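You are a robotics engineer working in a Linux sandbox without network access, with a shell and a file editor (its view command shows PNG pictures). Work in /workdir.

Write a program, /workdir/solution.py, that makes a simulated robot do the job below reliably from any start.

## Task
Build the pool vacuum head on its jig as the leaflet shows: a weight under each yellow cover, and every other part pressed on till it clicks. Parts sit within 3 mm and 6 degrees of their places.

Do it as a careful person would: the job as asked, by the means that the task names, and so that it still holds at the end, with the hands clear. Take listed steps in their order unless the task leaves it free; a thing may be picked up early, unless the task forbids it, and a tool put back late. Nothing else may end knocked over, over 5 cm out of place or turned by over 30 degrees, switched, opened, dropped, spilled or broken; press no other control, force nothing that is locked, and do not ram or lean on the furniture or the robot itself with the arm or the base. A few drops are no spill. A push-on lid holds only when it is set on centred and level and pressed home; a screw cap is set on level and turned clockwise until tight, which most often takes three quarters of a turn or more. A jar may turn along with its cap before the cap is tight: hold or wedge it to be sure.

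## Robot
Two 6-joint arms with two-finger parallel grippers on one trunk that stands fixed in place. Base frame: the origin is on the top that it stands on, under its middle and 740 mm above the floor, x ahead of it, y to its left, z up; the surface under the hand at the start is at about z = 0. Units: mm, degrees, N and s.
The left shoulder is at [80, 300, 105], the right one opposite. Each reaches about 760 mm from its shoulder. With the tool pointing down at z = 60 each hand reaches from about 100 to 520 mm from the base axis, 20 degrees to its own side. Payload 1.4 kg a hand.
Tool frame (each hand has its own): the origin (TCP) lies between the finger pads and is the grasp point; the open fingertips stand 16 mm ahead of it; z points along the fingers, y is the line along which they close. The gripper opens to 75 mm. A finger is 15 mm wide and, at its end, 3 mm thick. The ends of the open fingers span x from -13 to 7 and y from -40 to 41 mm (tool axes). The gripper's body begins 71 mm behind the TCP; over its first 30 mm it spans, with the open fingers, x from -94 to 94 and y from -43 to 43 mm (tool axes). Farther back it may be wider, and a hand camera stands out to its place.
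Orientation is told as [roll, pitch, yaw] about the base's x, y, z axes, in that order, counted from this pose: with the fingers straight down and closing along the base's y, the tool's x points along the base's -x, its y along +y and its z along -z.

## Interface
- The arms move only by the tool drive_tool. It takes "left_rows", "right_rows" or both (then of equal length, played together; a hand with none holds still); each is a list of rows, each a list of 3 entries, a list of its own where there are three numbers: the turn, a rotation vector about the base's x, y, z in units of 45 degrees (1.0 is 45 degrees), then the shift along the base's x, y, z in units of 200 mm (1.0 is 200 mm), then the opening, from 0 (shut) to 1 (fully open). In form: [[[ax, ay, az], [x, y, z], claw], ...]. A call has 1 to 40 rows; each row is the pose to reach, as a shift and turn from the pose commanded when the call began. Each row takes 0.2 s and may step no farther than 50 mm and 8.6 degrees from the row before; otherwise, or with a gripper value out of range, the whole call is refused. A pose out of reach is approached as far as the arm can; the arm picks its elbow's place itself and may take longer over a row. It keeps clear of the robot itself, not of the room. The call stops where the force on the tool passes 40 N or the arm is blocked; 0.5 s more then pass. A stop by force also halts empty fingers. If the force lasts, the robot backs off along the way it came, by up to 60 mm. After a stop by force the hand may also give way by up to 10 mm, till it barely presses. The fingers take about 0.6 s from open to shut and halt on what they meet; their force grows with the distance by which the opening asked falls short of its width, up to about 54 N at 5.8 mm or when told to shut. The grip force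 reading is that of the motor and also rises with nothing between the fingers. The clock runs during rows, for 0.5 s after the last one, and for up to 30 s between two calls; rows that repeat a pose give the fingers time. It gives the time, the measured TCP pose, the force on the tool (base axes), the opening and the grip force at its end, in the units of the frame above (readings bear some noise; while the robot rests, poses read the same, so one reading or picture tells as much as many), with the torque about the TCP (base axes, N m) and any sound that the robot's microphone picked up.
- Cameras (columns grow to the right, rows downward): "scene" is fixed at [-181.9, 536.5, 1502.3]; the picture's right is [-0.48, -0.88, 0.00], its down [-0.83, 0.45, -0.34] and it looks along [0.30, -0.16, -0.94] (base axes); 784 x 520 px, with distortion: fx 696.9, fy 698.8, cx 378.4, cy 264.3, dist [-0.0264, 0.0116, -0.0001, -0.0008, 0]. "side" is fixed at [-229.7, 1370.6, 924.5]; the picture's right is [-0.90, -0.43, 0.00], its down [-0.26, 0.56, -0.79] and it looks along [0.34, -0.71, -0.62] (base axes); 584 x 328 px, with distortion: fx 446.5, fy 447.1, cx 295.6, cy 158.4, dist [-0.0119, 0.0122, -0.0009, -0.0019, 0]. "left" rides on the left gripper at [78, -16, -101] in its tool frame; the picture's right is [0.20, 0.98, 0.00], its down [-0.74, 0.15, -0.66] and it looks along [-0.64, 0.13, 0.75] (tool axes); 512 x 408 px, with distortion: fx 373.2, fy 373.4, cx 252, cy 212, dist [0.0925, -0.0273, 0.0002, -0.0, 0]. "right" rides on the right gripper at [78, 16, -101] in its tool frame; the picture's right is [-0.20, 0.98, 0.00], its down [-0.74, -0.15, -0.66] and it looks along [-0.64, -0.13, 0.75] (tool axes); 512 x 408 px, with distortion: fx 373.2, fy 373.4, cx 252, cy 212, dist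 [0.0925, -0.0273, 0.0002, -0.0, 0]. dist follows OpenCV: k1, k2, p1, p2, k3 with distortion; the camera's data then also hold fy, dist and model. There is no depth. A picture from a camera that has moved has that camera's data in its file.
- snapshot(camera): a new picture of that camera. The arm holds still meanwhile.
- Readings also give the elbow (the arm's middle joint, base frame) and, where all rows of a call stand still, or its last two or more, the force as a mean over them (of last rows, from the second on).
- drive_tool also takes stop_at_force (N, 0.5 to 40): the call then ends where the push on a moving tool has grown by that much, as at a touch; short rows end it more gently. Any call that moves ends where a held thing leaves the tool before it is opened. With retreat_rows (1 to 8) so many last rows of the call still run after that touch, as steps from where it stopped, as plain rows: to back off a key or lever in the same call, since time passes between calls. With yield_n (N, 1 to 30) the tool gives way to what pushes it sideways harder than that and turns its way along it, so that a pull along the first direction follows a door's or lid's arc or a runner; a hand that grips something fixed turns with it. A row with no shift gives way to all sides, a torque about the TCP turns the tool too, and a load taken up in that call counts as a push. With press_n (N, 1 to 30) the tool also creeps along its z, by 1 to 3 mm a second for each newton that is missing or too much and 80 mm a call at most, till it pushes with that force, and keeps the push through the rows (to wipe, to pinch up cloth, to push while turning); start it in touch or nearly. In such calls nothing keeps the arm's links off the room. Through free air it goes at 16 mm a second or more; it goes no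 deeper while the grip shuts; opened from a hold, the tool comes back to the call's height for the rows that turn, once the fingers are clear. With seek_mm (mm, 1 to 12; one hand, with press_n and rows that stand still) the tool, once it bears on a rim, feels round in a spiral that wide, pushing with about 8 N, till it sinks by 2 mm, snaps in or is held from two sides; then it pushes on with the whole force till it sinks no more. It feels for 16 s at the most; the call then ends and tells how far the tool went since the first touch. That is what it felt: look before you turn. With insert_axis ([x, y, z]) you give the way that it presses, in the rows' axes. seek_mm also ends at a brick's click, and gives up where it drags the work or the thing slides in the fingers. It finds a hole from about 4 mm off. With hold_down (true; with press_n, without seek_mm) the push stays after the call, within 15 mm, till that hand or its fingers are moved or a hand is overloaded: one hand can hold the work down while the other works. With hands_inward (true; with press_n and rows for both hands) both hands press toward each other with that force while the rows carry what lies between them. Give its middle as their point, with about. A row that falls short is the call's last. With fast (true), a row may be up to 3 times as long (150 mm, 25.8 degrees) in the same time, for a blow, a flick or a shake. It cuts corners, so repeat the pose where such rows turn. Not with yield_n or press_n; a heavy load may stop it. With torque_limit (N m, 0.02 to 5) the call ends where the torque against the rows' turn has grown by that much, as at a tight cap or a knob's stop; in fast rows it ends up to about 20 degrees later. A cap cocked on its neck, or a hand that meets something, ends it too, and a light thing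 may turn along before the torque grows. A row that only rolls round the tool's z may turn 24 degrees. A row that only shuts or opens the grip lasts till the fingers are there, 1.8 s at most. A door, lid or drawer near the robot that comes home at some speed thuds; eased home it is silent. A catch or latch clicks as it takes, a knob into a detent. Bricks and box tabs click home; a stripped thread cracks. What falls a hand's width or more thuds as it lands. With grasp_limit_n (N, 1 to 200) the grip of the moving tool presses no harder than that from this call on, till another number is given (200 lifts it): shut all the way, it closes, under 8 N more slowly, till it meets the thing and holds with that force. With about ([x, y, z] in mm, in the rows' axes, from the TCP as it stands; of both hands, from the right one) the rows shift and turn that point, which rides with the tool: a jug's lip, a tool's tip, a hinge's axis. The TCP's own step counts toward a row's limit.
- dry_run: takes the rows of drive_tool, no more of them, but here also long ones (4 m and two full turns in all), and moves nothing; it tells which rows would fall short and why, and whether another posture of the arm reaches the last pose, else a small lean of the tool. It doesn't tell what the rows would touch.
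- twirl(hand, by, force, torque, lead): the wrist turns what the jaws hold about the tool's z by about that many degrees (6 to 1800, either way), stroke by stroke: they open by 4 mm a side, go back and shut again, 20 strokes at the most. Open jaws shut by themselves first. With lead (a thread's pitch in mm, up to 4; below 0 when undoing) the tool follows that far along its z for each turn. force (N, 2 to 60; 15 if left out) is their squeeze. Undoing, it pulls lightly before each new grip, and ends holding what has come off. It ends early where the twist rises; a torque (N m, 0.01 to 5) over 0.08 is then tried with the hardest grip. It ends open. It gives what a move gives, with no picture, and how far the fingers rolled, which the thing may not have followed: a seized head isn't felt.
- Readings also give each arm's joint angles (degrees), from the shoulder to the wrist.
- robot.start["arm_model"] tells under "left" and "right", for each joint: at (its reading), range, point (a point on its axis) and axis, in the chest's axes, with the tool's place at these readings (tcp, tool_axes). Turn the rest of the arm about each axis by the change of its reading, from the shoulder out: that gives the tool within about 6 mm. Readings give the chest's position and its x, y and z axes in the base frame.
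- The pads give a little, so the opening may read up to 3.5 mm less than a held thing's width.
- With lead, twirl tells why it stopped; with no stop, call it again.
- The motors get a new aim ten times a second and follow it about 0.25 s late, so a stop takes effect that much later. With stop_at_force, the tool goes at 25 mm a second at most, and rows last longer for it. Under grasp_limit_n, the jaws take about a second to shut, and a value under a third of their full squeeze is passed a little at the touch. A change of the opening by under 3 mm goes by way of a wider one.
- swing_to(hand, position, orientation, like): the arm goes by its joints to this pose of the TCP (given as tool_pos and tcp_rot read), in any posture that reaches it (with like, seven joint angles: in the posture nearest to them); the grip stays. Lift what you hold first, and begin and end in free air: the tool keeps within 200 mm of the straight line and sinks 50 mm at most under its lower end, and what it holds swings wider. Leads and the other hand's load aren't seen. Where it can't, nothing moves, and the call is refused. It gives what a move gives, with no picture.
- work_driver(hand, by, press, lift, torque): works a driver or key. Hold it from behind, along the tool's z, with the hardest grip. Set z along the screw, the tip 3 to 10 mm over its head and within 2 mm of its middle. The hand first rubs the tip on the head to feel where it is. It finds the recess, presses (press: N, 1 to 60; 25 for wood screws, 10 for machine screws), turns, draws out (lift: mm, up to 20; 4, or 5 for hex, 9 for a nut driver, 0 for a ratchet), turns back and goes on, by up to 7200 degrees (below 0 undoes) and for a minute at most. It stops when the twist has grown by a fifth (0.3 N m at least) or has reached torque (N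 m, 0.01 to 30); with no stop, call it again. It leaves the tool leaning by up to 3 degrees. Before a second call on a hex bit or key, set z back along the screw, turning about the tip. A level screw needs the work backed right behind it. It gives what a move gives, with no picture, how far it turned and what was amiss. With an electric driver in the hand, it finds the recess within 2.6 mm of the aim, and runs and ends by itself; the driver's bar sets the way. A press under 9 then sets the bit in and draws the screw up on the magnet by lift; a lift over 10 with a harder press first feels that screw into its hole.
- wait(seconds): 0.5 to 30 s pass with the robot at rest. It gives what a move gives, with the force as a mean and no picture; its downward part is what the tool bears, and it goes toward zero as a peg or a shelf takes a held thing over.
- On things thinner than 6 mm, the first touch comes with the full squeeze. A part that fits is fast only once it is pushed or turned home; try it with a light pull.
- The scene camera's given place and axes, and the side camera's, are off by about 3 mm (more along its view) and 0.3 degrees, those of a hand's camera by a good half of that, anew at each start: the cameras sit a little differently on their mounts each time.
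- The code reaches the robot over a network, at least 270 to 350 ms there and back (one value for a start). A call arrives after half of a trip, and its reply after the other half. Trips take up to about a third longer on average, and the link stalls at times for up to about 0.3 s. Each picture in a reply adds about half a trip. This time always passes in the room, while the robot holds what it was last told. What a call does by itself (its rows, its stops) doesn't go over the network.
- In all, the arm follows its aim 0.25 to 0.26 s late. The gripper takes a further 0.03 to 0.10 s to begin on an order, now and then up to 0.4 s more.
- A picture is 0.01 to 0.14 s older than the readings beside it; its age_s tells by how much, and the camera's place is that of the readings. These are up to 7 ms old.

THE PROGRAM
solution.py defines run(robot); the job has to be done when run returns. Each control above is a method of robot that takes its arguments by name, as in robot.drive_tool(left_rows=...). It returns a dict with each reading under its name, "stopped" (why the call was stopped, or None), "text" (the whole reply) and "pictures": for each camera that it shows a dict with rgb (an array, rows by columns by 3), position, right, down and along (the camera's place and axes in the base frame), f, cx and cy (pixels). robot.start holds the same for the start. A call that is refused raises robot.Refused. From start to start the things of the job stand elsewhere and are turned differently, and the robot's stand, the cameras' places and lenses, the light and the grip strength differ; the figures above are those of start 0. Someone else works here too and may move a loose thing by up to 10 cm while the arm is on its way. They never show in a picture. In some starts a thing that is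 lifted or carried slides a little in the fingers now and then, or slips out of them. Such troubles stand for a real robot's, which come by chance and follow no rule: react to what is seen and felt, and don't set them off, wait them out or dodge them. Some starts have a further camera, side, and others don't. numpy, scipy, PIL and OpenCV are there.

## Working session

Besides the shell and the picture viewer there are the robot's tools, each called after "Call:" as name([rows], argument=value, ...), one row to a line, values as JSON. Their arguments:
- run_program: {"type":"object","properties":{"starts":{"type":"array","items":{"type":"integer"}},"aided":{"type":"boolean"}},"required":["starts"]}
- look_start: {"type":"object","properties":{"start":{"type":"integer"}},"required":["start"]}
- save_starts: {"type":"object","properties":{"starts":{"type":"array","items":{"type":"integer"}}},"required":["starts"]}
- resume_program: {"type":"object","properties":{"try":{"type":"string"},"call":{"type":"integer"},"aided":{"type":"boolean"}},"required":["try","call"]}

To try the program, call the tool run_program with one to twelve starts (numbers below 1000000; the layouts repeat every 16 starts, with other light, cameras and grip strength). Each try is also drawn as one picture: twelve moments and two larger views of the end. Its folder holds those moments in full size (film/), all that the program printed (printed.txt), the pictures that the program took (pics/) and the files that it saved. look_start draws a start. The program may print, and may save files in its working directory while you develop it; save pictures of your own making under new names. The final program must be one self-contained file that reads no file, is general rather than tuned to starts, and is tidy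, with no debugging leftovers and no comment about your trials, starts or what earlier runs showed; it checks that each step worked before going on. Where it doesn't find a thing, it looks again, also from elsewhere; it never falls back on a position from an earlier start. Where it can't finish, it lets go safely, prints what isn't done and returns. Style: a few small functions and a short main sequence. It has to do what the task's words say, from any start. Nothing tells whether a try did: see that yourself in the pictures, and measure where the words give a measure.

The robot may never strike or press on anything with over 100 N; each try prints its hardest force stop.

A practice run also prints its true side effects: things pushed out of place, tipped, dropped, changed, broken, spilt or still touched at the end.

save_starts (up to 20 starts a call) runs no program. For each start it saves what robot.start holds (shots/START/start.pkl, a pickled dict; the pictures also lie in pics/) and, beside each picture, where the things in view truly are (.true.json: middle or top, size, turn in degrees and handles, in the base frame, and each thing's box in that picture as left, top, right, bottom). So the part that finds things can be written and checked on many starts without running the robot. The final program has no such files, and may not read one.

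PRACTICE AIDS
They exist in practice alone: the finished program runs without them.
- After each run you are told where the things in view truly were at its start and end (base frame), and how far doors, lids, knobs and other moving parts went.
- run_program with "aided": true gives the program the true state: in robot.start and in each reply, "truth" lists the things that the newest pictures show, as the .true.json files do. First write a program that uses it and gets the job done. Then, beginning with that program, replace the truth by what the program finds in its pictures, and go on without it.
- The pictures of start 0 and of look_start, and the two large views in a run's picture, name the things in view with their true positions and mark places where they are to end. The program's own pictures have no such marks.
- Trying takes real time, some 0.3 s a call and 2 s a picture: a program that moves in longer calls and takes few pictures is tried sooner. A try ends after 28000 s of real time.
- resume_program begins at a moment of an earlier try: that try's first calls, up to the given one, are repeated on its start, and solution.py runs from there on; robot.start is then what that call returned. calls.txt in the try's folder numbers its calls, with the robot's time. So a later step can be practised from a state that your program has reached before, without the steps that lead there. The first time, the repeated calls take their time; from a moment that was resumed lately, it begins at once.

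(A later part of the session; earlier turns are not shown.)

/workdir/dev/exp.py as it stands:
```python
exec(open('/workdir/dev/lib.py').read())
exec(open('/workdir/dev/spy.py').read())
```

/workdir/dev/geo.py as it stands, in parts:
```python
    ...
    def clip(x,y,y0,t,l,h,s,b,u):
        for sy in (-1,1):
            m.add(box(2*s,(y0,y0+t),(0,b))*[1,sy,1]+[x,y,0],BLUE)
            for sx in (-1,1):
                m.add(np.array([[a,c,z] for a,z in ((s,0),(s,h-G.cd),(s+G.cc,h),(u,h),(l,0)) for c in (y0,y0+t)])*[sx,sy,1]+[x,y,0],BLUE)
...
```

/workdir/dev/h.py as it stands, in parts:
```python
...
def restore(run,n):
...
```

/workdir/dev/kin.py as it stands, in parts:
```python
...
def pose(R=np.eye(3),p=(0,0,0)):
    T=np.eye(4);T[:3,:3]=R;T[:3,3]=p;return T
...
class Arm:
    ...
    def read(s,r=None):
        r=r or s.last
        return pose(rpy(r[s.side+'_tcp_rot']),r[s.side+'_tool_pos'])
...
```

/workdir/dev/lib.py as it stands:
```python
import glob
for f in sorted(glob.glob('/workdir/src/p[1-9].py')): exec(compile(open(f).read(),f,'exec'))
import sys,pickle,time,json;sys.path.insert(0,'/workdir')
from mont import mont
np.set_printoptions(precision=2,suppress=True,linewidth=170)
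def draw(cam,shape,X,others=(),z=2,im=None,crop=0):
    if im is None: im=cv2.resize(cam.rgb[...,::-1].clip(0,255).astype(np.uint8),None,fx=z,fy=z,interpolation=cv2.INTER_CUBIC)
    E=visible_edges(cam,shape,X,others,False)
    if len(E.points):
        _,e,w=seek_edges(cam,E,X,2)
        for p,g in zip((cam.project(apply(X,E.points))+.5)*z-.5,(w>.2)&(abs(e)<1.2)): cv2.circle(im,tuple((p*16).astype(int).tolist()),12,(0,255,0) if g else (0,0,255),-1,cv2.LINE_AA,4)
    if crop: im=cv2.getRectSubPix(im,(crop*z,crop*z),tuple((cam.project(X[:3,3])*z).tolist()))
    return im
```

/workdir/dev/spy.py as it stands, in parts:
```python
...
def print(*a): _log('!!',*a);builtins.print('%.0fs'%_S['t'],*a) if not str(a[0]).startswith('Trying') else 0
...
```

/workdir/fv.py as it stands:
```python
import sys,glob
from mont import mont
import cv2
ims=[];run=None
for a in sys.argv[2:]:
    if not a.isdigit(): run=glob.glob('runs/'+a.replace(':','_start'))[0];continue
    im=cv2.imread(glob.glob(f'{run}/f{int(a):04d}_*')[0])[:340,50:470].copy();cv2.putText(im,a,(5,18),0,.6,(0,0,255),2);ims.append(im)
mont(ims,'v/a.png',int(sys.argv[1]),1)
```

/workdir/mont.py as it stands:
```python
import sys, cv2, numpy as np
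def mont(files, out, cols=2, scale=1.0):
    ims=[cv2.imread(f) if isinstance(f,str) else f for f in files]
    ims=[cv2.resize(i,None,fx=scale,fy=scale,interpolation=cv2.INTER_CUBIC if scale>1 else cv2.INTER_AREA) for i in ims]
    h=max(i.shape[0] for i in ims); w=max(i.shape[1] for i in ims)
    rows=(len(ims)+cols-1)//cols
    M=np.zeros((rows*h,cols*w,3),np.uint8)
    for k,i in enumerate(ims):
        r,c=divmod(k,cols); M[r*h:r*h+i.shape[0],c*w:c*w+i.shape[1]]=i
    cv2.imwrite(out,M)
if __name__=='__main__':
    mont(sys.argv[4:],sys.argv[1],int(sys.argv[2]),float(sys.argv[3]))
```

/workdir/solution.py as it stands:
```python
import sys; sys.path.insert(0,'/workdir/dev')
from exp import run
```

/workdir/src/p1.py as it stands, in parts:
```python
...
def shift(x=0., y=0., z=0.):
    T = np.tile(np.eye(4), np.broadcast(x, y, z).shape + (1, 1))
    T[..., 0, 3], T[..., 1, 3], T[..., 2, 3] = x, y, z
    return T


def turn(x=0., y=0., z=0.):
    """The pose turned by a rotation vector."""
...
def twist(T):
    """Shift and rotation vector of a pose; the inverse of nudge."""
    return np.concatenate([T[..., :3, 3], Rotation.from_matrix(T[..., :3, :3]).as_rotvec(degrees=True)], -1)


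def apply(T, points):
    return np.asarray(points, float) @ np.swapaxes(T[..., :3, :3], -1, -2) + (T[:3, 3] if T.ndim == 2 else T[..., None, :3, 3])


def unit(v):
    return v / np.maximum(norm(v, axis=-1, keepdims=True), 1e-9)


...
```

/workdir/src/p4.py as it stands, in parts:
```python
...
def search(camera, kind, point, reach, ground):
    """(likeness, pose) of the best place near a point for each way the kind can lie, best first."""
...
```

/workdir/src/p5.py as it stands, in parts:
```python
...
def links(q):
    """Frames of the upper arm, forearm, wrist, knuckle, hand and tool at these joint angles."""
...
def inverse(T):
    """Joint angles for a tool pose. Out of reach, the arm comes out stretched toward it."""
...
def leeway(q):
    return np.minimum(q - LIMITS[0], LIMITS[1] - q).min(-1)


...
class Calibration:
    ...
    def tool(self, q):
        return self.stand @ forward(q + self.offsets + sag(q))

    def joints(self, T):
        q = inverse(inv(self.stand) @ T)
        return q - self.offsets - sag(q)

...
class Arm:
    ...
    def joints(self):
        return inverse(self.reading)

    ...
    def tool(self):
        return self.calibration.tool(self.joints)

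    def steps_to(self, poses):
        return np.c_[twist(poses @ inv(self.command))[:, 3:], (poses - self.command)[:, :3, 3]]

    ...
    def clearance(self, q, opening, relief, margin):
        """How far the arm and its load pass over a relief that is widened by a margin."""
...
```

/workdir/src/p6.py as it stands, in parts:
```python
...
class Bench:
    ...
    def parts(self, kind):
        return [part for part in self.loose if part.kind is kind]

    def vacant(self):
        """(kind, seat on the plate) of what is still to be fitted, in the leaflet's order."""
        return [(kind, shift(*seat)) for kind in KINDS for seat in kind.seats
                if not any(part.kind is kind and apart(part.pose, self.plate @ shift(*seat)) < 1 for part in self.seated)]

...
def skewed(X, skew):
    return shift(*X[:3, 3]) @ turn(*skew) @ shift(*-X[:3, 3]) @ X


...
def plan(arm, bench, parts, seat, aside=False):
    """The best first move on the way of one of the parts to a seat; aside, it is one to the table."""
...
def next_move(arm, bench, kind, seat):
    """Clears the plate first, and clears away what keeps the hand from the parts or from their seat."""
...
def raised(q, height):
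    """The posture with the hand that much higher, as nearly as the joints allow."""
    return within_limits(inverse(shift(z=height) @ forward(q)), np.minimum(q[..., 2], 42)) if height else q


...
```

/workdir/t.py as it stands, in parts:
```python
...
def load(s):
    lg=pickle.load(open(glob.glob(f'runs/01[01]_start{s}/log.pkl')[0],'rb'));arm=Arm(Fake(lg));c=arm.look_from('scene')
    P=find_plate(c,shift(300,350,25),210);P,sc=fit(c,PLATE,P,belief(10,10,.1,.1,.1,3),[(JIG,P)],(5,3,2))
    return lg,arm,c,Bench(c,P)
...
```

```bash
cd /workdir; for s in 33 41; do echo == $s; grep -v -E "survey|^  #|pressed .* True|picked [a-z]" runs/019_start$s/out.txt | cut -c1-170 | awk '!/ plan .*stop None/' | uniq -c | head -60; done
```

```text
== 33
      1    found cov [473 195   9] 0.86; cov [368 -39   9] 0.81; wei [596 -31   7] 0.80; cov [473 320   9] 0.80; cov [454 -38   9] 0.78; wei [216  49   7] 0.74; whe [627 714  19]
      1 cal 0.71 0.72 0.64 0.66 0.73 0.72 0.68 0.68 [-2.15  2.73 -0.08 -0.03 -0.78  0.05] [ 0.   -0.18  0.01 -1.62  0.28 -2.14]
      1    inspected handle [520. 621.  66.] q [-41.  15.  89.  38.  76. 107.]
      1  plan weight at [596. -31.   7.] like 0.80 cost 30 w 28 skew [ 0. -0.  0.] q [ 36.  59.  49.  31. 110.  21.] stop (array([123., 659.,   7.]), array([0., 0., 1.]))
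      1    inspected weight [596. -30.   6.] q [ 29.  49.  54.  48.  88. 111.]
      1  plan weight at [596. -30.   6.] like 0.80 cost 30 w 28 skew [ 0. -0.  0.] q [ 35.  59.  49.  32. 108.  21.] stop (array([123., 659.,   7.]), array([0., 0., 1.]))
      1   call 132 {'stopped': 'stopped in row 22 (left hand): the held thing left the tool; the commanded pose is now the measured one'} F [2.0, 1.2, 0.9] at [360.7, 481.6, 110.
      1  put down lags
      1 !! Trying again: the weight slipped out.
      1    found wei [379 465  32] 0.65;
      1    inspected weight [377. 468.  32.] q [-26.  25.  79.  78.  90.  -6.]
      1    inspected cover [455. -36.   7.] q [ 38.  21.  96.  35.  88. 110.]
      1    inspected wheel [363. 689.  28.] q [-56.  16. 104.  31.  89. 108.]
      1    inspected wheel [393. 832.  18.] q [-60.  47.  58.  46.  89. 109.]
      1    inspected wheel [492. 824.  18.] q [-51.  46.  60.  34.  90. 111.]
      1  plan handle at [520. 621.  66.] like 0.68 cost 33 w 28 skew [0. 0. 0.] q [-35.  38.  59.  43.  90.  -0.] stop (array([290.,  36.,  68.]), array([0., 0., 1.]))
      1    inspected wheel [627. 718.  17.] q [-50.  62.  44.  31.  50. 100.]
      1  plan handle at [520. 621.  66.] like 0.68 cost 33 w 28 skew [0. 0. 0.] q [-35.  38.  59.  43.  90.  -0.] stop (array([290.,  36.,  68.]), array([0., 0., 1.]))
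      1    inspected wheel [644. 650.  19.] q [-50.  62.  44.  31.  50. 100.]
      1 !! Trying again: no place to look from.
      1  plan handle at [520. 621.  66.] like 0.68 cost 33 w 28 skew [0. 0. 0.] q [-35.  38.  59.  43.  90.  -0.] stop (array([290.,  36.,  68.]), array([0., 0., 1.]))
      1    inspected wheel [644. 650.  19.] q [-140.    8.   78.   59.   89.   -0.]
      1 !! Trying again: no place to look from.
      1  plan handle at [520. 621.  66.] like 0.68 cost 33 w 28 skew [0. 0. 0.] q [-35.  38.  59.  43.  90.  -0.] stop (array([290.,  36.,  68.]), array([0., 0., 1.]))
      1    inspected wheel [644. 650.  19.] q [-140.    8.   78.   59.   89.   -0.]
      1 !! Trying again: no place to look from.
      1  plan handle at [520. 621.  66.] like 0.68 cost 33 w 28 skew [0. 0. 0.] q [-35.  38.  59.  43.  90.  -0.] stop (array([290.,  36.,  68.]), array([0., 0., 1.]))
      1    inspected wheel [644. 650.  19.] q [-140.    8.   78.   59.   89.    0.]
      1 !! Trying again: no place to look from.
      1  plan handle at [520. 621.  66.] like 0.68 cost 33 w 28 skew [0. 0. 0.] q [-35.  38.  59.  43.  90.  -0.] stop (array([290.,  36.,  68.]), array([0., 0., 1.]))
      1    inspected wheel [644. 650.  19.] q [-140.    8.   79.   59.   89.    0.]
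      1 !! Trying again: no place to look from.
      1  plan handle at [520. 621.  66.] like 0.68 cost 33 w 28 skew [0. 0. 0.] q [-35.  38.  59.  43.  90.  -0.] stop (array([290.,  36.,  68.]), array([0., 0., 1.]))
      1    inspected wheel [644. 650.  19.] q [-140.    8.   79.   59.   89.    0.]
      1 !! Trying again: no place to look from.
      1  plan handle at [520. 621.  66.] like 0.68 cost 33 w 28 skew [0. 0. 0.] q [-35.  38.  59.  43.  90.  -0.] stop (array([290.,  36.,  68.]), array([0., 0., 1.]))
      1    inspected wheel [644. 650.  19.] q [-140.    8.   78.   59.   89.    0.]
      1 !! Trying again: no place to look from.
      1  plan handle at [520. 621.  66.] like 0.68 cost 33 w 28 skew [0. 0. 0.] q [-35.  38.  59.  43.  90.  -0.] stop (array([290.,  36.,  68.]), array([0., 0., 1.]))
      1    inspected wheel [644. 650.  19.] q [-140.    8.   79.   58.   89.    0.]
      1 !! Trying again: no place to look from.
      1  plan handle at [520. 621.  66.] like 0.68 cost 33 w 28 skew [0. 0. 0.] q [-35.  38.  59.  43.  90.  -0.] stop (array([290.,  36.,  68.]), array([0., 0., 1.]))
      1    inspected wheel [644. 650.  19.] q [-140.    8.   78.   59.   90.   -0.]
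      1 !! Trying again: no place to look from.
      1  plan handle at [520. 621.  66.] like 0.68 cost 33 w 28 skew [0. 0. 0.] q [-35.  38.  59.  43.  90.  -0.] stop (array([290.,  36.,  68.]), array([0., 0., 1.]))
      1    inspected wheel [644. 650.  19.] q [-140.    8.   78.   59.   90.   -0.]
      1 !! Trying again: no place to look from.
      1  plan handle at [520. 621.  66.] like 0.68 cost 33 w 28 skew [0. 0. 0.] q [-35.  38.  59.  43.  90.  -0.] stop (array([290.,  36.,  68.]), array([0., 0., 1.]))
      1    inspected wheel [644. 650.  19.] q [-140.    8.   78.   59.   90.   -0.]
      1 !! Trying again: no place to look from.
      1  plan handle at [520. 621.  66.] like 0.68 cost 33 w 28 skew [0. 0. 0.] q [-35.  38.  59.  43.  90.  -0.] stop (array([290.,  36.,  68.]), array([0., 0., 1.]))
      1    inspected wheel [644. 650.  19.] q [-140.    8.   79.   59.   90.   -0.]
      1 !! Trying again: no place to look from.
      1  plan handle at [520. 621.  66.] like 0.68 cost 33 w 28 skew [0. 0. 0.] q [-35.  38.  59.  43.  90.  -0.] stop (array([290.,  36.,  68.]), array([0., 0., 1.]))
      1    inspected wheel [644. 650.  19.] q [-140.    8.   79.   59.   90.    0.]
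      1 !! Trying again: no place to look from.
      1  plan handle at [520. 621.  66.] like 0.68 cost 33 w 28 skew [0. 0. 0.] q [-35.  38.  59.  43.  90.  -0.] stop (array([290.,  36.,  68.]), array([0., 0., 1.]))
      1    inspected wheel [644. 650.  19.] q [-140.    8.   78.   59.   90.   -0.]
      1 !! Trying again: no place to look from.
      1  plan handle at [520. 621.  66.] like 0.68 cost 33 w 28 skew [0. 0. 0.] q [-35.  38.  59.  43.  90.  -0.] stop (array([290.,  36.,  68.]), array([0., 0., 1.]))
== 41
      1    found cov [225  87   9] 0.84; cov [431 124   9] 0.81; cov [428 241   9] 0.79; cov [581  31   9] 0.78; wei [363   3   7] 0.76; wei [191   1   7] 0.72; wei [133  92   7]
      1 cal 0.70 0.73 0.66 0.70 0.71 0.74 0.72 0.70 [-2.75  6.09 -0.39  0.18 -0.72  0.38] [ 0.   -0.03 -0.16 -1.05 -1.82  2.72]
      1    inspected handle [492. 699.  66.] q [-48.  20.  83.  39.  79. 102.]
      1  plan cover at [581.  31.   9.] like 0.78 cost 50 w 42 skew [ 0. -0. 26.] q [26. 56. 49. 40. 84. -9.] stop (array([316.,  61.,   9.]), array([0., 0., 1.]))
      1    inspected cover [581.  33.   6.] q [ 24.  16.  88.  37.  79. 104.]
      1  plan cover at [581.  33.   6.] like 0.78 cost 54 w 70 skew [ 0. -0.  0.] q [ 35.  56.  53.  41. 127.  47.] stop (array([316.,  61.,   9.]), array([0., 0., 1.]))
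      1  put down lags -0.1 -0.6 0.1 0.1 0.2 1.4 2.6 1.6 -0.6
      1    inspected wheel [290. 842.  18.] q [-69.  37.  76.  38.  91. 104.]
      1  plan wheel at [322. 587.  15.] like 0.57 cost 24 w 38 skew [0. 0. 0.] q [-37.  14. 116.  26. 124.  55.] stop (array([340.,  89.,  19.]), array([0., 0., 1.]))
      1    inspected wheel [325. 589.  13.] q [-45.  35.  71.  75.  92. -11.]
      1  plan wheel at [504. 629.  19.] like 0.65 cost 24 w 38 skew [0. 0. 0.] q [-36.  53.  52.  51.  87. -26.] stop (array([290.,  36.,  19.]), array([0., 0., 1.]))
      1    inspected wheel [505. 630.  18.] q [-37.  28.  82.  41.  92.  86.]
      1  plan wheel at [325. 589.  13.] like 0.57 cost 25 w 38 skew [0. 0. 0.] q [-39.  11. 122.  18. 121.  58.] stop (array([340.,  89.,  19.]), array([0., 0., 1.]))
      1  put down lags 1.0 -0.2 -0.5 -1.1 -0.8 -1.2 -0.1 1.3 2.6 1.5 -1.5
      1   call 574 {'left hand out of reach, approached as far as the arm can': "row 22 (row 22: the arm would meet the robot's body; short by 3.0 mm and 0.0 degrees)"} F [-0.8, 
      1   call 575 {'left hand out of reach, approached as far as the arm can': "row 1 (row 1: the arm would meet the robot's body; short by 6.0 mm and 0.0 degrees)"} F [0.5, -0.
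      1  pressed wheel False [-0.7  0.9  6.1] lead [-1.8 -1.4 -1. ] lags 0.3 0.3 -0.1 -0.4 -0.7 -1.0 -1.4 -0.7 -0.8 -0.5 -0.6 -1.7 -1.0 -1.2 -0.8 -0.8 0.7 2.2 3.7 W 5.2
      1  pressed wheel False [-0.4  0.4  8. ] lead [-1.6  0.1  0. ] lags -1.1 -0.7 -0.7 -0.5 0.5 1.0 0.1 0.2 0.0 -0.3 0.0 -0.2 -0.9 -0.2 -0.1 1.4 2.9 W 3.9 5.4
      1   call 624 {'left hand out of reach, approached as far as the arm can': "row 16 (row 16: the arm would meet the robot's body; short by 3.0 mm and 0.0 degrees)"} F [1.9, -
      1   call 625 {'left hand out of reach, approached as far as the arm can': "row 1 (row 1: the arm would meet the robot's body; short by 10.0 mm and 0.0 degrees)"} F [1.7, -1
      1  pressed wheel False [-0.6  1.5  7.7] lead [-1.3  0.6 -5.3] lags 0.3 0.0 -0.3 0.8 0.3 0.6 0.4 0.0 -0.2 -0.6 -0.3 -0.5 -0.2 -0.3 0.4 0.8 2.2 3.7 W 5.1
      1 !! Trying again: the wheel does not go home.
      1  put down lags -0.4 -0.3 0.3 -0.1 -0.1 0.8 0.9 2.1 0.9 -1.8
      1   call 688 {} F [11.7, -0.2, 26.5] at [212.9, 301.7, 58.6]
      1  pressed wheel False [-1.9  0.3 -2.1] lead [-1.3  0.2  0.6] lags 0.4 0.6 0.2 0.3 0.0 -0.9 -0.2 0.1 -0.2 -0.6 -0.6 0.4 0.0 -0.1 -0.6 0.1 -0.0 0.4 0.2 0.8 0.6 1.9 3.2 W 4.5
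      1   call 714 {'heard': 'pop'} F [-1.9, 0.0, 0.4] at [215.3, 301.1, 61.2]
      1 !! Trying again: the wheel does not sit in its seat.
      1    inspected wheel [210. 301.  34.] q [  7. -20. 128.  73.  91. -26.]
      1  picked None gap 27.5
      1 !! Trying again: the fingers missed the wheel.
      1    found whe [206 299  44] 0.79;
      1    inspected wheel [206. 300.  40.] q [  1. -19. 126.  75.  91.   7.]
      1   call 747 {'heard': 'pop'} F [-1.8, 0.0, -3.2] at [206.2, 302.2, 110.7]
      1  plan wheel at [505. 630.  18.] like 0.65 cost 25 w 38 skew [0. 0. 0.] q [-36.  49.  59.  45.  86. -26.] stop (array([290.,  36.,  19.]), array([0., 0., 1.]))
      1  put down lags -0.4 -1.4 -0.4 -0.4 0.1 0.8 0.7 0.7 0.3 0.9 2.0 1.1 0.0
      1  plan wheel at [511. 777.  19.] like 0.54 cost 41 w 14 skew [-10. -10.   0.] q [-56.  65.  38.  32.  52. -17.] stop (array([290.,  36.,  19.]), array([0., 0., 1.]))
      1    inspected wheel [511. 777.  18.] q [ -41.   32.   77.   32.  105. -109.]
      1  picked None gap 74.7
      1 !! Trying again: no free way.
      1  picked None gap 37.7
      1 !! Trying again: no free way.
      1  picked None gap 37.7
      1 !! Trying again: no free way.
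      1  picked None gap 37.7
      1 !! Trying again: no free way.
      1  picked None gap 37.7
      1 !! Trying again: no free way.
      1  picked None gap 37.7
      1 !! Trying again: no free way.
      1  picked None gap 37.7
      1 !! Trying again: no free way.
      1  picked None gap 37.7
      1 !! Trying again: no free way.
      1  picked None gap 37.7
      1 !! Trying again: no free way.
      1  picked None gap 37.7
      1 !! Trying again: no free way.
      1  picked None gap 37.7
      1 !! Trying again: no free way.
      1  picked None gap 37.7
```

```bash
cd /workdir; cat > lg.py <<'E'
import sys,re,glob
# compact log: only unusual lines, repeats dropped
for a in sys.argv[1:]:
    f=glob.glob('runs/'+a.replace(':','_start')+'/out.txt')[0];print('==',f);seen={};last='';n=0
    for l in open(f):
        l=l.rstrip()
        if l.startswith('  #'): last=l
        m=re.match(r'(\d+)s cpu \d+ call (\d+)',l)
        if m: n=m.group(2);continue
        if l.startswith(' plan'): plan=l
        if re.match(r'  #|cal |real|   inspected| picked| put down| plan| pressed .* True|  look',l) or l.startswith('   found') and l.count(';')>10: continue
        if 'Trying' in l: l=f'{l[17:90]} <{n}> | {last[2:42]} | '+re.sub(r' like \S+| skew \[ ?-?0\. +-?0\. +-?0\.\]|array|\.(?=[ \],])','',plan[6:] if 'plan' in dir() else '')[:120]
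        l=l.replace("left hand out of reach, approached as far as the arm can","short").replace("(the readings are from after the stop); the commanded pose is now the measured one","")
        key=re.sub(r'[-\d. ]+','',l)[:45];seen[key]=seen.get(key,0)+1
        if seen[key]<=4: print(l[:250])
    print({k[:30]:v for k,v in seen.items() if v>4})
E
python lg.py 019:38 019:37 019:34 019:47
```

```text
== runs/019_start38/out.txt
the fingers missed the wheel. <637> | #642 m_whe 0.61/5 [ 1.   1.7 -2.1] [-0.1 | wheel at [596 746  19] cost 94 w 14 skew [  0   0 -26] q [-42  61  49  14  80  -2] stop (([369, 136,  19]), ([0, 0, 1]))
   found whe [643 744  15] 0.96;
no way to take a wheel to its seat. <650> | #652 m_whe 0.90/4 [ 6.8 -3.5 -3.4] [ -4. | wheel at [650 741  11] cost inf w 14 q [ -45   74   39   15   49 -130] stop None
   found whe [652 735  15] 0.98;
no way to take a wheel to its seat. <655> | #658 m_whe 0.91/4 [ 7.4 -5.6 -3.2] [  0. | wheel at [660 729  11] cost inf w 14 q [ -48   82   17   63   31 -167] stop None
   found whe [664 722  15] 0.92;
no way to take a wheel to its seat. <661> | #663 m_whe 0.90/4 [ 4.  -4.2 -2.6] [ 0.3 | wheel at [668 718  12] cost inf w 14 q [-48  83  17 110  35 151] stop None
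   found whe [674 711  15] 0.96;
no way to take a wheel to its seat. <666> | #669 m_whe 0.88/4 [ 6.1 -5.5 -3.3] [-2.6 | wheel at [680 705  11] cost inf w 14 q [-46  84  17 115  36 146] stop None
no wheel found. <748> | #689 m_whe 0.88/4 [ 7.3 -5.  -3.2] [ -2. | wheel at [715 662  11] cost inf w 14 q [ -41   83   17   57   31 -161] stop None
no wheel found. <807> | #689 m_whe 0.88/4 [ 7.3 -5.  -3.2] [ -2. | wheel at [715 662  11] cost inf w 14 q [ -41   83   17   57   31 -161] stop None
no wheel found. <866> | #689 m_whe 0.88/4 [ 7.3 -5.  -3.2] [ -2. | wheel at [715 662  11] cost inf w 14 q [ -41   83   17   57   31 -161] stop None
no wheel found. <925> | #689 m_whe 0.88/4 [ 7.3 -5.  -3.2] [ -2. | wheel at [715 662  11] cost inf w 14 q [ -41   83   17   57   31 -161] stop None
!! Not fitted: 1 x wheel, 1 x hose cuff, 1 x handle
{'foundwhe[];': 8, 'nowaytotakeawheeltoitsseat<>|#': 8, 'nowheelfound<>|#m_whe/[][|whee': 11}
== runs/019_start37/out.txt
the weight slipped out. <83> | #91 m_wei 0.83/5 [ 0.2 -0.7  0.6] [ 0.4  | weight at [489  16   7] cost 15 w 28 q [ 37  53  51  64 112  60] stop None
   found wei [480  24   7] 0.99;
the weight lies otherwise than it seemed. <100> | #103 m_wei 0.46/4 [-2.6 42.7  6.9] [71.6 | weight at [480  24   7] cost 16 w 28 q [  42   53   54   72  100 -101] stop None
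   found wei [454  82   7] 0.93;
the weight slipped out. <107> | #113 m_wei 0.84/5 [-0.4  0.1  0.1] [0.4  | weight at [454  82   7] cost 6 w 28 q [ 29  40  72  61 103  62] stop None
   found wei [453  84   7] 0.93;
  call 814 {'heard': 'pop'} F [-5.6, 1.9, -4.3] at [389.5, 347.6, 183.1]
the handle does not sit in its seat. <767> | #814 check | handle at [294  36  67] cost 14 w 28 q [ 35   8 103  64  76 110] stop None
  call 833 {'heard': 'pop'} F [-4.9, -1.5, -3.7] at [368.8, 343.2, 175.9]
  call 863 {'heard': 'pop'} F [-1.8, -0.8, -3.3] at [377.2, 346.8, 175.8]
the handle does not sit in its seat. <820> | #863 check | handle at [363 351  90] cost 20 w 28 q [-29   4 103  73  70  88] stop None
  call 881 {'heard': 'pop'} F [-4.3, 1.2, -2.8] at [380.5, 348.9, 181.5]
!! The vacuum head is built.
{}
== runs/019_start34/out.txt
the weight is not where it was seen. <23> | #25 m_wei 0.04/4 [ 35.7 -25.   -0.2] [ - | weight at [258  84   7] cost 1 w 28 q [ 42  16 110  54  90  37] stop None
   found wei [182 144   7] 0.93;
the weight lies otherwise than it seemed. <124> | #127 m_wei 0.76/4 [ 3.2 -3.3 -1.6] [-2.2 | weight at [594  29   7] cost 22 w 28 q [  39   65   42   58  122 -118] stop None
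  call 579 {'short': "row 16 (row 16: the arm would meet the robot's body; short by 3.0 mm and 0.0 degrees)"} F [2.0, -2.7, -1.1] at [208.7, 300.5, 59.6]
!! The vacuum head is built.
{}
== runs/019_start47/out.txt
   found whe [340 813  15] 0.87;
   found whe [340 835  15] 0.89;
   found whe [339 855  15] 0.85;
the weight is not where it was seen. <87> | #89 m_wei 0.03/4 [ 55.9 -22.9   0.2] [   | weight at [375 -91   7] cost 7 w 28 q [ 51  56  45  72 103  59] stop None
   found wei [355 -19   7] 1.02; whe [338 863  15] 0.85;
   found whe [337 884  15] 0.85;
the weight does not sit in its seat. <125> | #155 check 0.95/1 [-1.  -0.6  1.5] [0.7  | weight at [126  16   7] cost 8 w 28 q [ 60  14 117  53  76  74] stop None
 pressed cover False [-4.2  0.8 -1.1] lead [-0.6 -1.2 -0.9] lags -0.0 -0.0 0.1 0.3 -0.3 0.6 1.7 2.9 W 4.0 4.4 4.8 5.9 6.9 7.8
!! The vacuum head is built.
{'foundwhe[];': 7}
```

```bash
cd /workdir; grep -n -B14 -A3 "the fingers missed the wheel" runs/019_start38/out.txt | cut -c1-200; grep -A1 "plan wheel at \[5[678]" runs/019_start38/out.txt | cut -c1-200;  python fv.py 4 019:38 $(ls runs/019_start38 | grep m_whe | awk -F'[f_]' '$2>600 && $2<660{print $2}' | head -8)
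```

```text
155-  #599 m_whe 0.80/5 [0.6 0.2 0.2] [ 0.7  0.5 -0.2]
156- picked wheel at [577. 660.  19.] like 0.64 cost 19 w 14 skew [0. 0. 0.] q [-33.  58.  45.  38.  99.   4.] stop None gap 12.7
157-  #609 seat (0.44 0.84) 0.84/28 [2.  0.3 2.9] [ 1.6 20.1  0.2] 0.68/1 [ 1.  -0.7 -0.4] [ 0.2 -0.1 -0. ]
158-  #612 seat (0.73 0.88) 0.88/2 [ 1.4  0.1 -2.3] [-0.5 -2.5 -0.2] 0.66/1 [0.6 0.8 0.1] [ 0.1 -0.1  0.2]
159-  #614 seat (0.91 0.91) 0.91/2 [ 0.1  0.  -0. ] [-0.  0.  0.] 0.68/1 [ 0.7  0.4 -0.1] [ 0.1 -0.1  0.2]
160- pressed wheel True [ 0.1 -1.1  1.9] lead [-1.1 -0.2 -1. ] lags -0.2 0.4 0.8 0.5 0.6 -0.4 -0.3 -0.2 -1.1 -1.1 -1.3 -1.0 -0.7 0.3 0.1 0.3 -0.1 0.0 -0.7*
161-  #635 check
162-1110s cpu 157 call 637 survey [0, 0, 0, 0, 0] seated 15
163- plan wheel at [594. 747.  19.] like 0.69 cost 62 w 14 skew [-20. -17.   0.] q [-41.  61.  49.  16.  92.  32.] stop (array([369., 136.,  19.]), array([0., 0., 1.]))
164-  #639 m_whe 0.76/4 [ 1.5 -1.7 -0.5] [-1.8 -3.9 -1.4]
165-   inspected wheel [596. 746.  19.] q [-45.  38.  75.  20.  76. 106.]
166- plan wheel at [596. 746.  19.] like 0.69 cost 94 w 14 skew [  0.   0. -26.] q [-42.  61.  49.  14.  80.  -2.] stop (array([369., 136.,  19.]), array([0., 0., 1.]))
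167-  #642 m_whe 0.61/5 [ 1.   1.7 -2.1] [-0.1 -0.2 -1.2]
168- picked None gap 0.0
169:!! Trying again: the fingers missed the wheel.
170-   found whe [643 744  15] 0.96;
171-1173s cpu 195 call 650 survey [0, 0, 0, 0, 0] seated 15
172- plan wheel at [643. 744.  15.] like 0.96 cost inf w 14 skew [0. 0. 0.] q [ -44.   72.   38.   20.   52. -117.] stop None
 plan wheel at [576. 661.  19.] like 0.64 cost 6 w 14 skew [0. 0. 0.] q [-34.  48.  68.  17.  95.   5.] stop None
  #596 m_whe 0.77/4 [ 0.7 -0.8 -0.6] [2.9 2.6 0.6]
```

View /workdir/v/a.png

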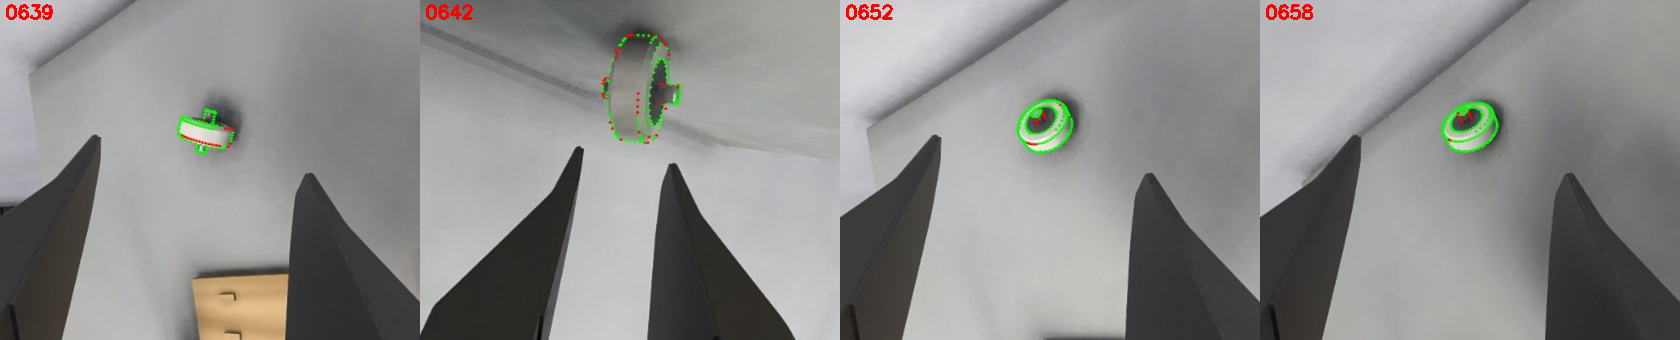

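```bash
cd /workdir; cat > t40.py <<'E'
exec(open('dev/h.py').read())
a,b=restore('019_start38',639)
p=b.parts(WHEEL)[0];print(p.pose,twist(inv(BASE)@a.calibration.stand@BASE),a.calibration.offsets,[(x.kind.name,x.pose[:3,3].round()) for x in b.loose],[X[:3,3].round() for _,X in b.fixtures])
relief=b.relief(p);outward=unit((p.pose-BASE)[:2,3])
ax=p.pose[:3,1];print('axle az',np.degrees(np.arctan2(ax[1],ax[0])),'radial',np.degrees(np.arctan2(*outward[::-1])))
X0=shift(*p.pose[:3,3])@turn(z=np.degrees(np.arctan2(ax[1],ax[0]))-90)
for lean in (0,-8,-14,-20,-26):
  for yaw in (0,-8,-16):
    X=skewed(X0,np.r_[lean*outward,yaw]);T=X@WHEEL.twins@WHEEL.grips[0].pose
    q=a.calibration.joints(T);ok=(T[:,2,2]<-.3)&(abs(q[:,5])<115)&(q[:,2]>18)&(leeway(q+[0,0,20,0,0,0])>0)
    T,q=T[ok],q[ok];cam=apply(T,HAND_DOTS)[...,2].min(1);cl=a.clearance(q,28,relief,2)
    print(lean,yaw,' | '.join('p%d J3 %d J4 %d J5 %d J6 %d z%d c%d'%(np.degrees(np.arccos(-t[2,2])),*x[2:],c,k) for t,x,c,k in sorted(zip(T,q,cam,cl),key=lambda z:z[1][2])[:3]))
E
python t40.py
```

```text
[[  0.51  -0.86  -0.07 596.  ]
 [  0.86   0.51   0.03 745.69]
 [  0.01  -0.07   1.    18.7 ]
 [  0.     0.     0.     1.  ]] [-11.74  -1.05   0.38  -0.16  -0.74  -0.32] [ 0.   -0.16  0.06 -2.3   0.92  0.22] [('wheel', array([596., 746.,  19.])), ('hose cuff', array([469., 484.,  33.])), ('handle', array([410., 809.,  66.]))] [array([311., 399.,  25.]), array([311., 399.,  25.]), array([382., 724.,  -0.]), array([474., 595.,  -0.])]
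axle az 149.0870787163814 radial 39.74371994372854
0 0 p55 J3 27 J4 28 J5 109 J6 13 z7 c-30 | p59 J3 44 J4 14 J5 110 J6 12 z-4 c-42 | p64 J3 53 J4 3 J5 111 J6 10 z-16 c-57
0 -8 p56 J3 37 J4 21 J5 101 J6 7 z7 c-13 | p60 J3 50 J4 9 J5 102 J6 6 z-4 c-25 | p64 J3 58 J4 0 J5 102 J6 6 z-16 c-37
0 -16 p55 J3 41 J4 18 J5 93 J6 2 z7 c-13 | p59 J3 52 J4 7 J5 93 J6 1 z-4 c-25 | p64 J3 61 J4 -2 J5 93 J6 1 z-16 c-37
-8 0 p53 J3 26 J4 30 J5 103 J6 18 z17 c-17 | p57 J3 43 J4 16 J5 104 J6 18 z5 c-33 | p61 J3 53 J4 6 J5 106 J6 17 z-6 c-48
-8 -8 p54 J3 35 J4 24 J5 95 J6 13 z15 c-5 | p58 J3 48 J4 12 J5 96 J6 12 z3 c-17 | p62 J3 57 J4 2 J5 97 J6 12 z-8 c-29
-8 -16 p54 J3 37 J4 22 J5 87 J6 7 z13 c-7 | p58 J3 50 J4 10 J5 87 J6 7 z1 c-19 | p62 J3 59 J4 0 J5 88 J6 7 z-10 c-30
-14 0 p52 J3 26 J4 31 J5 98 J6 22 z23 c-8 | p56 J3 43 J4 17 J5 100 J6 22 z12 c-23 | p60 J3 53 J4 7 J5 102 J6 22 z0 c-38
-14 -8 p53 J3 33 J4 26 J5 90 J6 16 z21 c0 | p57 J3 47 J4 13 J5 92 J6 17 z9 c-11 | p61 J3 56 J4 3 J5 93 J6 17 z-2 c-23
-14 -16 p54 J3 34 J4 24 J5 82 J6 11 z18 c-2 | p58 J3 48 J4 12 J5 83 J6 11 z6 c-14 | p62 J3 57 J4 2 J5 84 J6 12 z-5 c-25
-20 0 p51 J3 26 J4 32 J5 93 J6 26 z29 c3 | p55 J3 43 J4 18 J5 95 J6 26 z19 c-10 | p59 J3 52 J4 8 J5 97 J6 26 z7 c-28
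-20 -8 p53 J3 31 J4 27 J5 85 J6 20 z26 c6 | p56 J3 46 J4 15 J5 87 J6 21 z15 c-5 | p60 J3 55 J4 5 J5 89 J6 21 z4 c-16
-20 -16 p54 J3 30 J4 27 J5 77 J6 15 z22 c2 | p58 J3 46 J4 13 J5 79 J6 16 z11 c-9 | p61 J3 55 J4 3 J5 80 J6 16 z0 c-20
-26 0 p51 J3 25 J4 32 J5 88 J6 30 z35 c13 | p54 J3 42 J4 19 J5 90 J6 30 z25 c-1 | p58 J3 52 J4 9 J5 93 J6 30 z15 c-19
-26 -8 p53 J3 28 J4 28 J5 80 J6 24 z30 c11 | p56 J3 44 J4 15 J5 82 J6 25 z21 c0 | p60 J3 54 J4 5 J5 85 J6 25 z10 c-10
-26 -16 p55 J3 24 J4 29 J5 73 J6 18 z26 c6 | p58 J3 43 J4 15 J5 74 J6 20 z16 c-4 | p61 J3 54 J4 4 J5 76 J6 21 z5 c-15
```

```bash
cd /workdir; ls runs/019_start41/b* | tail -42 | head -4; cat > t41.py <<'E'
exec(open('dev/h.py').read())
n=int(sorted(glob.glob('runs/019_start41/b*'))[-8][-8:-4])
a,b=restore('019_start41',n);b.shunned=[]
p=b.parts(WHEEL)[0];print([(x.kind.name,x.pose[:3,3].round()) for x in b.loose])
m=next_move(a,b,WHEEL,b.plate@b.vacant()[0][1]);q=a.calibration.joints(m.tool);print(m.cost,q.round(),m.width)
for h in (0,10,20,30,45,100,170):
    r=raised(q,h);print(h,r.round(),(a.calibration.tool(r)-m.tool)[:3,3].round(),[a.clearance(r[None],o,b.relief(w),2).round() for o in (38,75) for w in (None,p)])
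E
python t41.py
```

```text
runs/019_start41/b0214.pkl
runs/019_start41/b0242.pkl
runs/019_start41/b0244.pkl
runs/019_start41/b0265.pkl
[('handle', array([492., 699.,  66.])), ('hose cuff', array([428., 435.,  34.])), ('wheel', array([511., 777.,  18.]))]
18.239385666181647 [-51.  64.  36.  38.  67. -25.] 14.0
0 [-51.  64.  36.  38.  67. -25.] [-0. -0.  0.] [array([-44.]), array([-44.]), array([-77.]), array([-77.])]
10 [-51.  63.  36.  39.  67. -25.] [-2. -2.  9.] [array([-35.]), array([-35.]), array([-68.]), array([-68.])]
20 [-51.  62.  36.  40.  67. -25.] [-3. -4. 19.] [array([-26.]), array([-26.]), array([-58.]), array([-58.])]
30 [-51.  61.  36.  41.  67. -25.] [-5. -6. 28.] [array([-17.]), array([-17.]), array([-61.]), array([-61.])]
45 [-51.  59.  36.  43.  67. -25.] [ -8. -10.  41.] [array([-4.]), array([-4.]), array([-54.]), array([-54.])]
100 [-51.  54.  36.  48.  67. -25.] [-20. -24.  86.] [array([55.]), array([55.]), array([-24.]), array([-24.])]
170 [-51.  47.  36.  54.  67. -25.] [-37. -45. 136.] [array([132.]), array([132.]), array([25.]), array([25.])]
```

```bash
cd /workdir; cat > dev/guard.py <<'E'
exec(open('/workdir/dev/lib.py').read())
def run(robot):
    arm=Arm(robot);rng=np.random.default_rng(0);out=[]
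    while len(out)<260:
        az=rng.uniform(-75,60);r=rng.uniform(120,190);spin=rng.uniform(-100,100);pitch=rng.uniform(-25,15);roll=rng.uniform(-10,10)
        T=BASE@turn(z=az)@shift(r,0,-105)@turn(y=pitch)@turn(x=roll)@turn(z=spin)@DOWN
        # come in from 80 mm farther out at a fixed height
        z=rng.uniform(18,110);P=np.array([shift(*(turn(z=az)[:3,0]*d+[0,0,z]))@T for d in np.arange(76,-41,-3)])
        q=inverse(P);ok=leeway(q)>1;n=np.argmin(np.r_[ok,False])
        if n<25: continue
        P=P[:n];rows=[[(s[:3]/45).tolist(),(s[3:]/200).tolist(),.6] for s in arm.steps_to(P)]
        try: rep=robot.dry_run(left_rows=rows)
        except robot.Refused as e: print(e);continue
        out.append((P,{k:v for k,v in rep.items() if k!='pictures'}))
        if len(out)<3: print(rep['text'][:600])
    pickle.dump(out,open('guard.pkl','wb'))
E
cp solution.py sol_stub.py; sed -i 's/from exp import/from guard import/' solution.py
```

```text
(no output)
```

Call:
run_program(starts=[41])

```text
start 41: the program ran to its end; ended at 93 s after 260 calls; force stops 0; side effects: none; picture: runs/020_start41/film.png
truly, at the start (base frame, mm): steel weight middle [360.0, 2.0, 7.0], turned -20.0 degrees; steel weight middle [124.0, 92.0, 7.0], turned -29.0 degrees; steel weight middle [356.0, 103.0, 7.0], turned 164.0 degrees; steel weight middle [187.0, 1.0, 7.0], turned 143.0 degrees; vacuum wheel middle [178.0, 687.0, 18.0], turned 51.0 degrees; vacuum wheel middle [509.0, 777.0, 18.0], turned 108.0 degrees; vacuum wheel middle [343.0, 666.0, 27.0], turned -40.0 degrees; vacuum wheel middle [182.0, 612.0, 18.0], turned -70.0 degrees; vacuum wheel middle [288.0, 841.0, 18.0], turned 37.0 degrees; vacuum wheel middle [502.0, 630.0, 18.0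], turned 12.0 degrees; vacuum wheel middle [273.0, 766.0, 18.0], turned -123.0 degrees; vacuum wheel middle [322.0, 587.0, 14.0], turned -63.0 degrees; weight cover middle [426.0, 241.0, 9.0], turned 31.0 degrees; weight cover middle [224.0, 85.0, 9.0], turned 89.0 degrees; weight cover middle [431.0, 124.0, 9.0], turned -87.0 degrees; weight cover middle [581.0, 31.0, 9.0], turned -158.0 degrees
truly, at the end (base frame, mm): steel weight middle [360.0, 2.0, 7.0], turned -20.0 degrees; steel weight middle [124.0, 92.0, 7.0], turned -29.0 degrees; steel weight middle [356.0, 103.0, 7.0], turned 164.0 degrees; steel weight middle [187.0, 1.0, 7.0], turned 143.0 degrees; vacuum wheel middle [178.0, 687.0, 18.0], turned 51.0 degrees; vacuum wheel middle [509.0, 777.0, 18.0], turned 108.0 degrees; vacuum wheel middle [343.0, 666.0, 27.0], turned -40.0 degrees; vacuum wheel middle [182.0, 612.0, 18.0], turned -70.0 degrees; vacuum wheel middle [288.0, 841.0, 18.0], turned 37.0 degrees; vacuum wheel middle [502.0, 630.0, 18.0], turned 12.0 degrees; vacuum wheel middle [273.0, 766.0, 18.0], turned -123.0 degrees; vacuum wheel middle [322.0, 587.0, 14.0], turned -63.0 degrees; weight cover middle [426.0, 241.0, 9.0], turned 31.0 degrees; weight cover middle [224.0, 85.0, 9.0], turned 89.0 degrees; weight cover middle [431.0, 124.0, 9.0], turned -87.0 degrees; weight cover middle [581.0, 31.0, 9.0], turned -158.0 degrees
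left hand would fall short: row 29, 30, 31, 32, 33, 34, 35, 36, 37, 38, 39 (row 29: the arm would meet the robot's body; short by 6.0 mm and 0.0 degrees; no clear posture reaches the last pose from here)
every row is in reach
```

```bash
cd /workdir; cp sol_stub.py solution.py; cat > t42.py <<'E'
exec(open('dev/h.py').read())
D=pickle.load(open('runs/020_start41/guard.pkl','rb'));B=[];free=[]
for P,r in D:
    m=re.search(r'\(row (\d+): the arm would meet.*?short by ([\d.]+)',r['text'])
    if m:
        k=int(m.group(1))-1
        if k>0: B.append(P[k]+(P[k-1]-P[k])*float(m.group(2))/3);free.append(P[max(0,k-6)])
    elif 'every' in r['text']: free.append(P[-1])
    else: print(r['text'][:150])
B=np.array(B);free=np.array(free);print(len(B),len(free))
def cam(T):
    fr=links(inverse(T));return inv(fr[0])@fr[-1],fr
U,fr=cam(B)
c=(U@MOUNT)[:,:3,3]
import matplotlib;matplotlib.use('Agg');import matplotlib.pyplot as plt
f,ax=plt.subplots(1,3,figsize=(16,6))
W=(inv(BASE@turn(z=-inverse(B)[:,0]))@B@MOUNT)[:,:3,3]
q=inverse(B)
s=ax[0].scatter(W[:,1],W[:,0],c=W[:,2],cmap='jet');plt.colorbar(s);ax[0].set_title('cam in J1 frame y,x; z colour');ax[0].axis('equal')
s=ax[1].scatter(c[:,1],c[:,0],c=c[:,2],cmap='jet');plt.colorbar(s);ax[1].set_title('upper frame');ax[1].axis('equal')
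s=ax[2].scatter(q[:,5],q[:,2],c=q[:,3],cmap='jet');plt.colorbar(s)
plt.savefig('v/a.png',dpi=80);pickle.dump((B,free),open('guard2.pkl','wb'))
E
python t42.py
```

```text
146 260Traceback (most recent call last):
  File "/workdir/t42.py", line 15, in <module>
    import matplotlib;matplotlib.use('Agg');import matplotlib.pyplot as plt
    ^^^^^^^^^^^^^^^^^
ModuleNotFoundError: No module named 'matplotlib'
```

View /workdir/v/a.png

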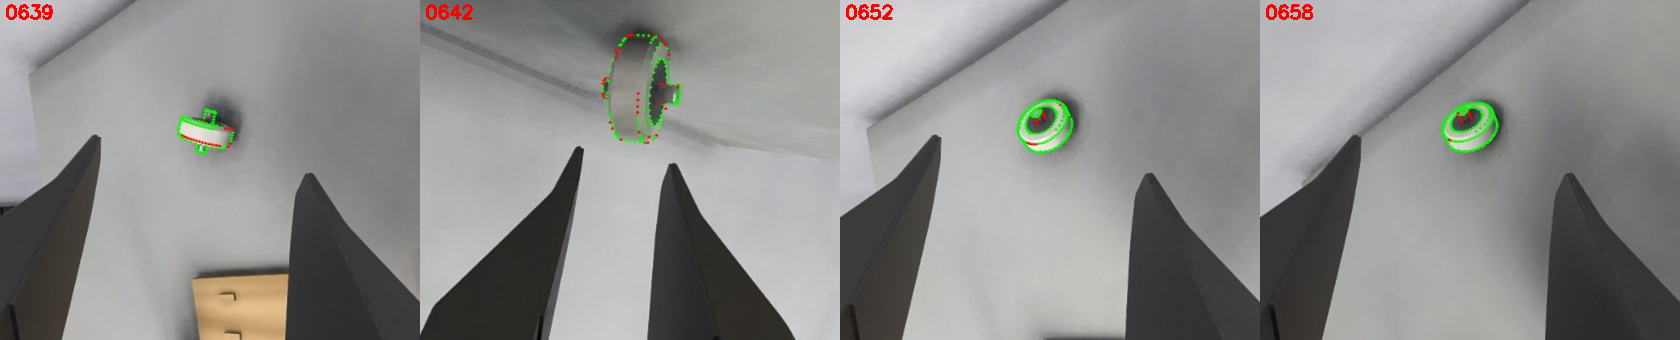

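```bash
cd /workdir; sed -i '/^import matplotlib/,$d' t42.py; cat >> t42.py <<'E'
Uf,_=cam(free)
def model(p,U):
    out=[]
    for k in range(len(p)//7):
        h,a,d=p[7*k:7*k+3],p[7*k+3:7*k+6],p[7*k+6]
        x=(U@np.r_[h,1])[:,:3]-a
        if k==0: x[:,2]-=x[:,2].clip(0,264)
        out.append(norm(x,axis=1)-d)
    return np.min(out,0)
rng=np.random.default_rng(0)
for K in (1,2,3):
    best=None
    for t in range(25):
        p0=np.concatenate([[85,-16,-105,0,0,0,55]]+[np.r_[85,-16,-105,rng.normal(0,30,3),65] for _ in range(K-1)])
        r=least_squares(lambda p:np.r_[model(p,U),np.minimum(model(p,Uf),0),(p-p0)/60],p0,loss='soft_l1',f_scale=3)
        if best is None or r.cost<best.cost: best=r
    e=model(best.x,U);print(K,best.x.reshape(-1,7).round(),np.percentile(e,[0,5,25,50,75,95,100]),model(best.x,Uf).min())
hand=apply(U,HAND_DOTS);hand[...,2]-=hand[...,2].clip(0,264);d=norm(hand,axis=-1).min(1);print(np.percentile(d,[0,5,25,50,75,95,100]))
q=inverse(B);i=np.argsort(q[:,5]);print(np.c_[q[i,5],d[i],c[i]][::6].round())
E
python t42.py
```

```text
146 260
1 [[ -44.   -0. -240.   -1.   -2.  262.  252.]] [-0.5  -0.36 -0.17  0.02  0.29  0.95  1.55] -0.4333501496472252
2 [[ 107.    1. -136.    2.   20.   21.   45.]
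 [ -44.   -0. -240.   -1.   -2.  262.  252.]] [-0.51 -0.38 -0.15  0.02  0.26  0.85  1.52] -0.4220018669535648
3 [[ 115.    3. -134.  -12.   25.   18.   51.]
 [ -44.   -0. -240.    2.   -1.  261.  249.]
 [  13.  -10.  -96.   -8.   32.   18.   80.]] [-0.41 -0.33 -0.16  0.    0.22  0.84  1.49] -0.3558143092278101
[ 29.79  37.81  43.23  55.98  67.5   77.6  102.19]
[[ -88.   68.   82.  114.  -40.]
 [ -78.   68.   80.  113.   -9.]
 [ -71.   67.   85.  104.   32.]
 [ -61.   67.   71.   88.   29.]
 [ -53.   48.   28.  104.   17.]
 [ -49.   63.   46.   69.   19.]
 [ -37.   69.   42.   73.  -15.]
 [ -26.   47.   45.   50.   37.]
 [ -22.   46.   56.   44.   31.]
 [ -18.   45.   60.   30.  -34.]
 [ -14.   32.   53.   17.   59.]
 [ -10.   39.   61.   14.   46.]
 [  -6.   43.   69.   -9.    4.]
 [  -0.   44.   68.  -18.  -25.]
 [   5.   41.   63.  -22.   10.]
 [   8.   41.   33.  -45.   21.]
 [  15.   43.   48.  -38.    7.]
 [  36.   60.   49.  -75.   39.]
 [  45.   66.   81. -104.   48.]
 [  53.   53.   48. -113.  -20.]
 [  61.   69.   97. -102.   24.]
 [  68.   54.   74. -132.  -11.]
 [  72.   52.   52. -120.  -57.]
 [  77.   66.  115. -112.   -5.]
 [  88.   68.  118. -111.  -46.]]
```

```bash
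cd /workdir; python - <<'E'
s=open('t42.py').read()
s=s.replace("p0,loss='soft_l1'","p0.clip(lo+1,hi-1),bounds=(lo,hi),loss='soft_l1'").replace("        r=least","        lo,hi=np.tile([-100,-60,-170,-60,-80,-100,20],K),np.tile([130,60,0,60,80,100,130],K)\n        r=least").replace("np.minimum(model(p,Uf),0)","np.minimum(model(p,Uf)-5,0)")
open('t42.py','w').write(s)
E
python t42.py | head -12
```

```text
146 260
1 [[ -28.    8. -170.   60.   73.  100.  130.]] [-10.82  -5.15  -0.02   3.8   10.48  16.41  19.6 ] -9.078766980476416
2 [[  54.   -3. -147.   60.   13.   28.   39.]
 [ -42.    1. -168.   60.   62.  100.  130.]] [-7.   -3.71 -0.79  1.66  2.86  8.82 11.77] -3.3322749758665964
3 [[ -42.   -1. -167.   60.  -62.  100.  130.]
 [  73.    5. -143.   31.   30.   71.   54.]
 [ 111.  -16.  -96.  -45.    8.   -9.   83.]] [-4.6  -2.42 -0.73  0.91  2.52  8.65 14.49] -3.8715760986485463
[ 29.79  37.81  43.23  55.98  67.5   77.6  102.19]
[[ -88.   68.   82.  114.  -40.]
 [ -78.   68.   80.  113.   -9.]
 [ -71.   67.   85.  104.   32.]
 [ -61.   67.   71.   88.   29.]
```

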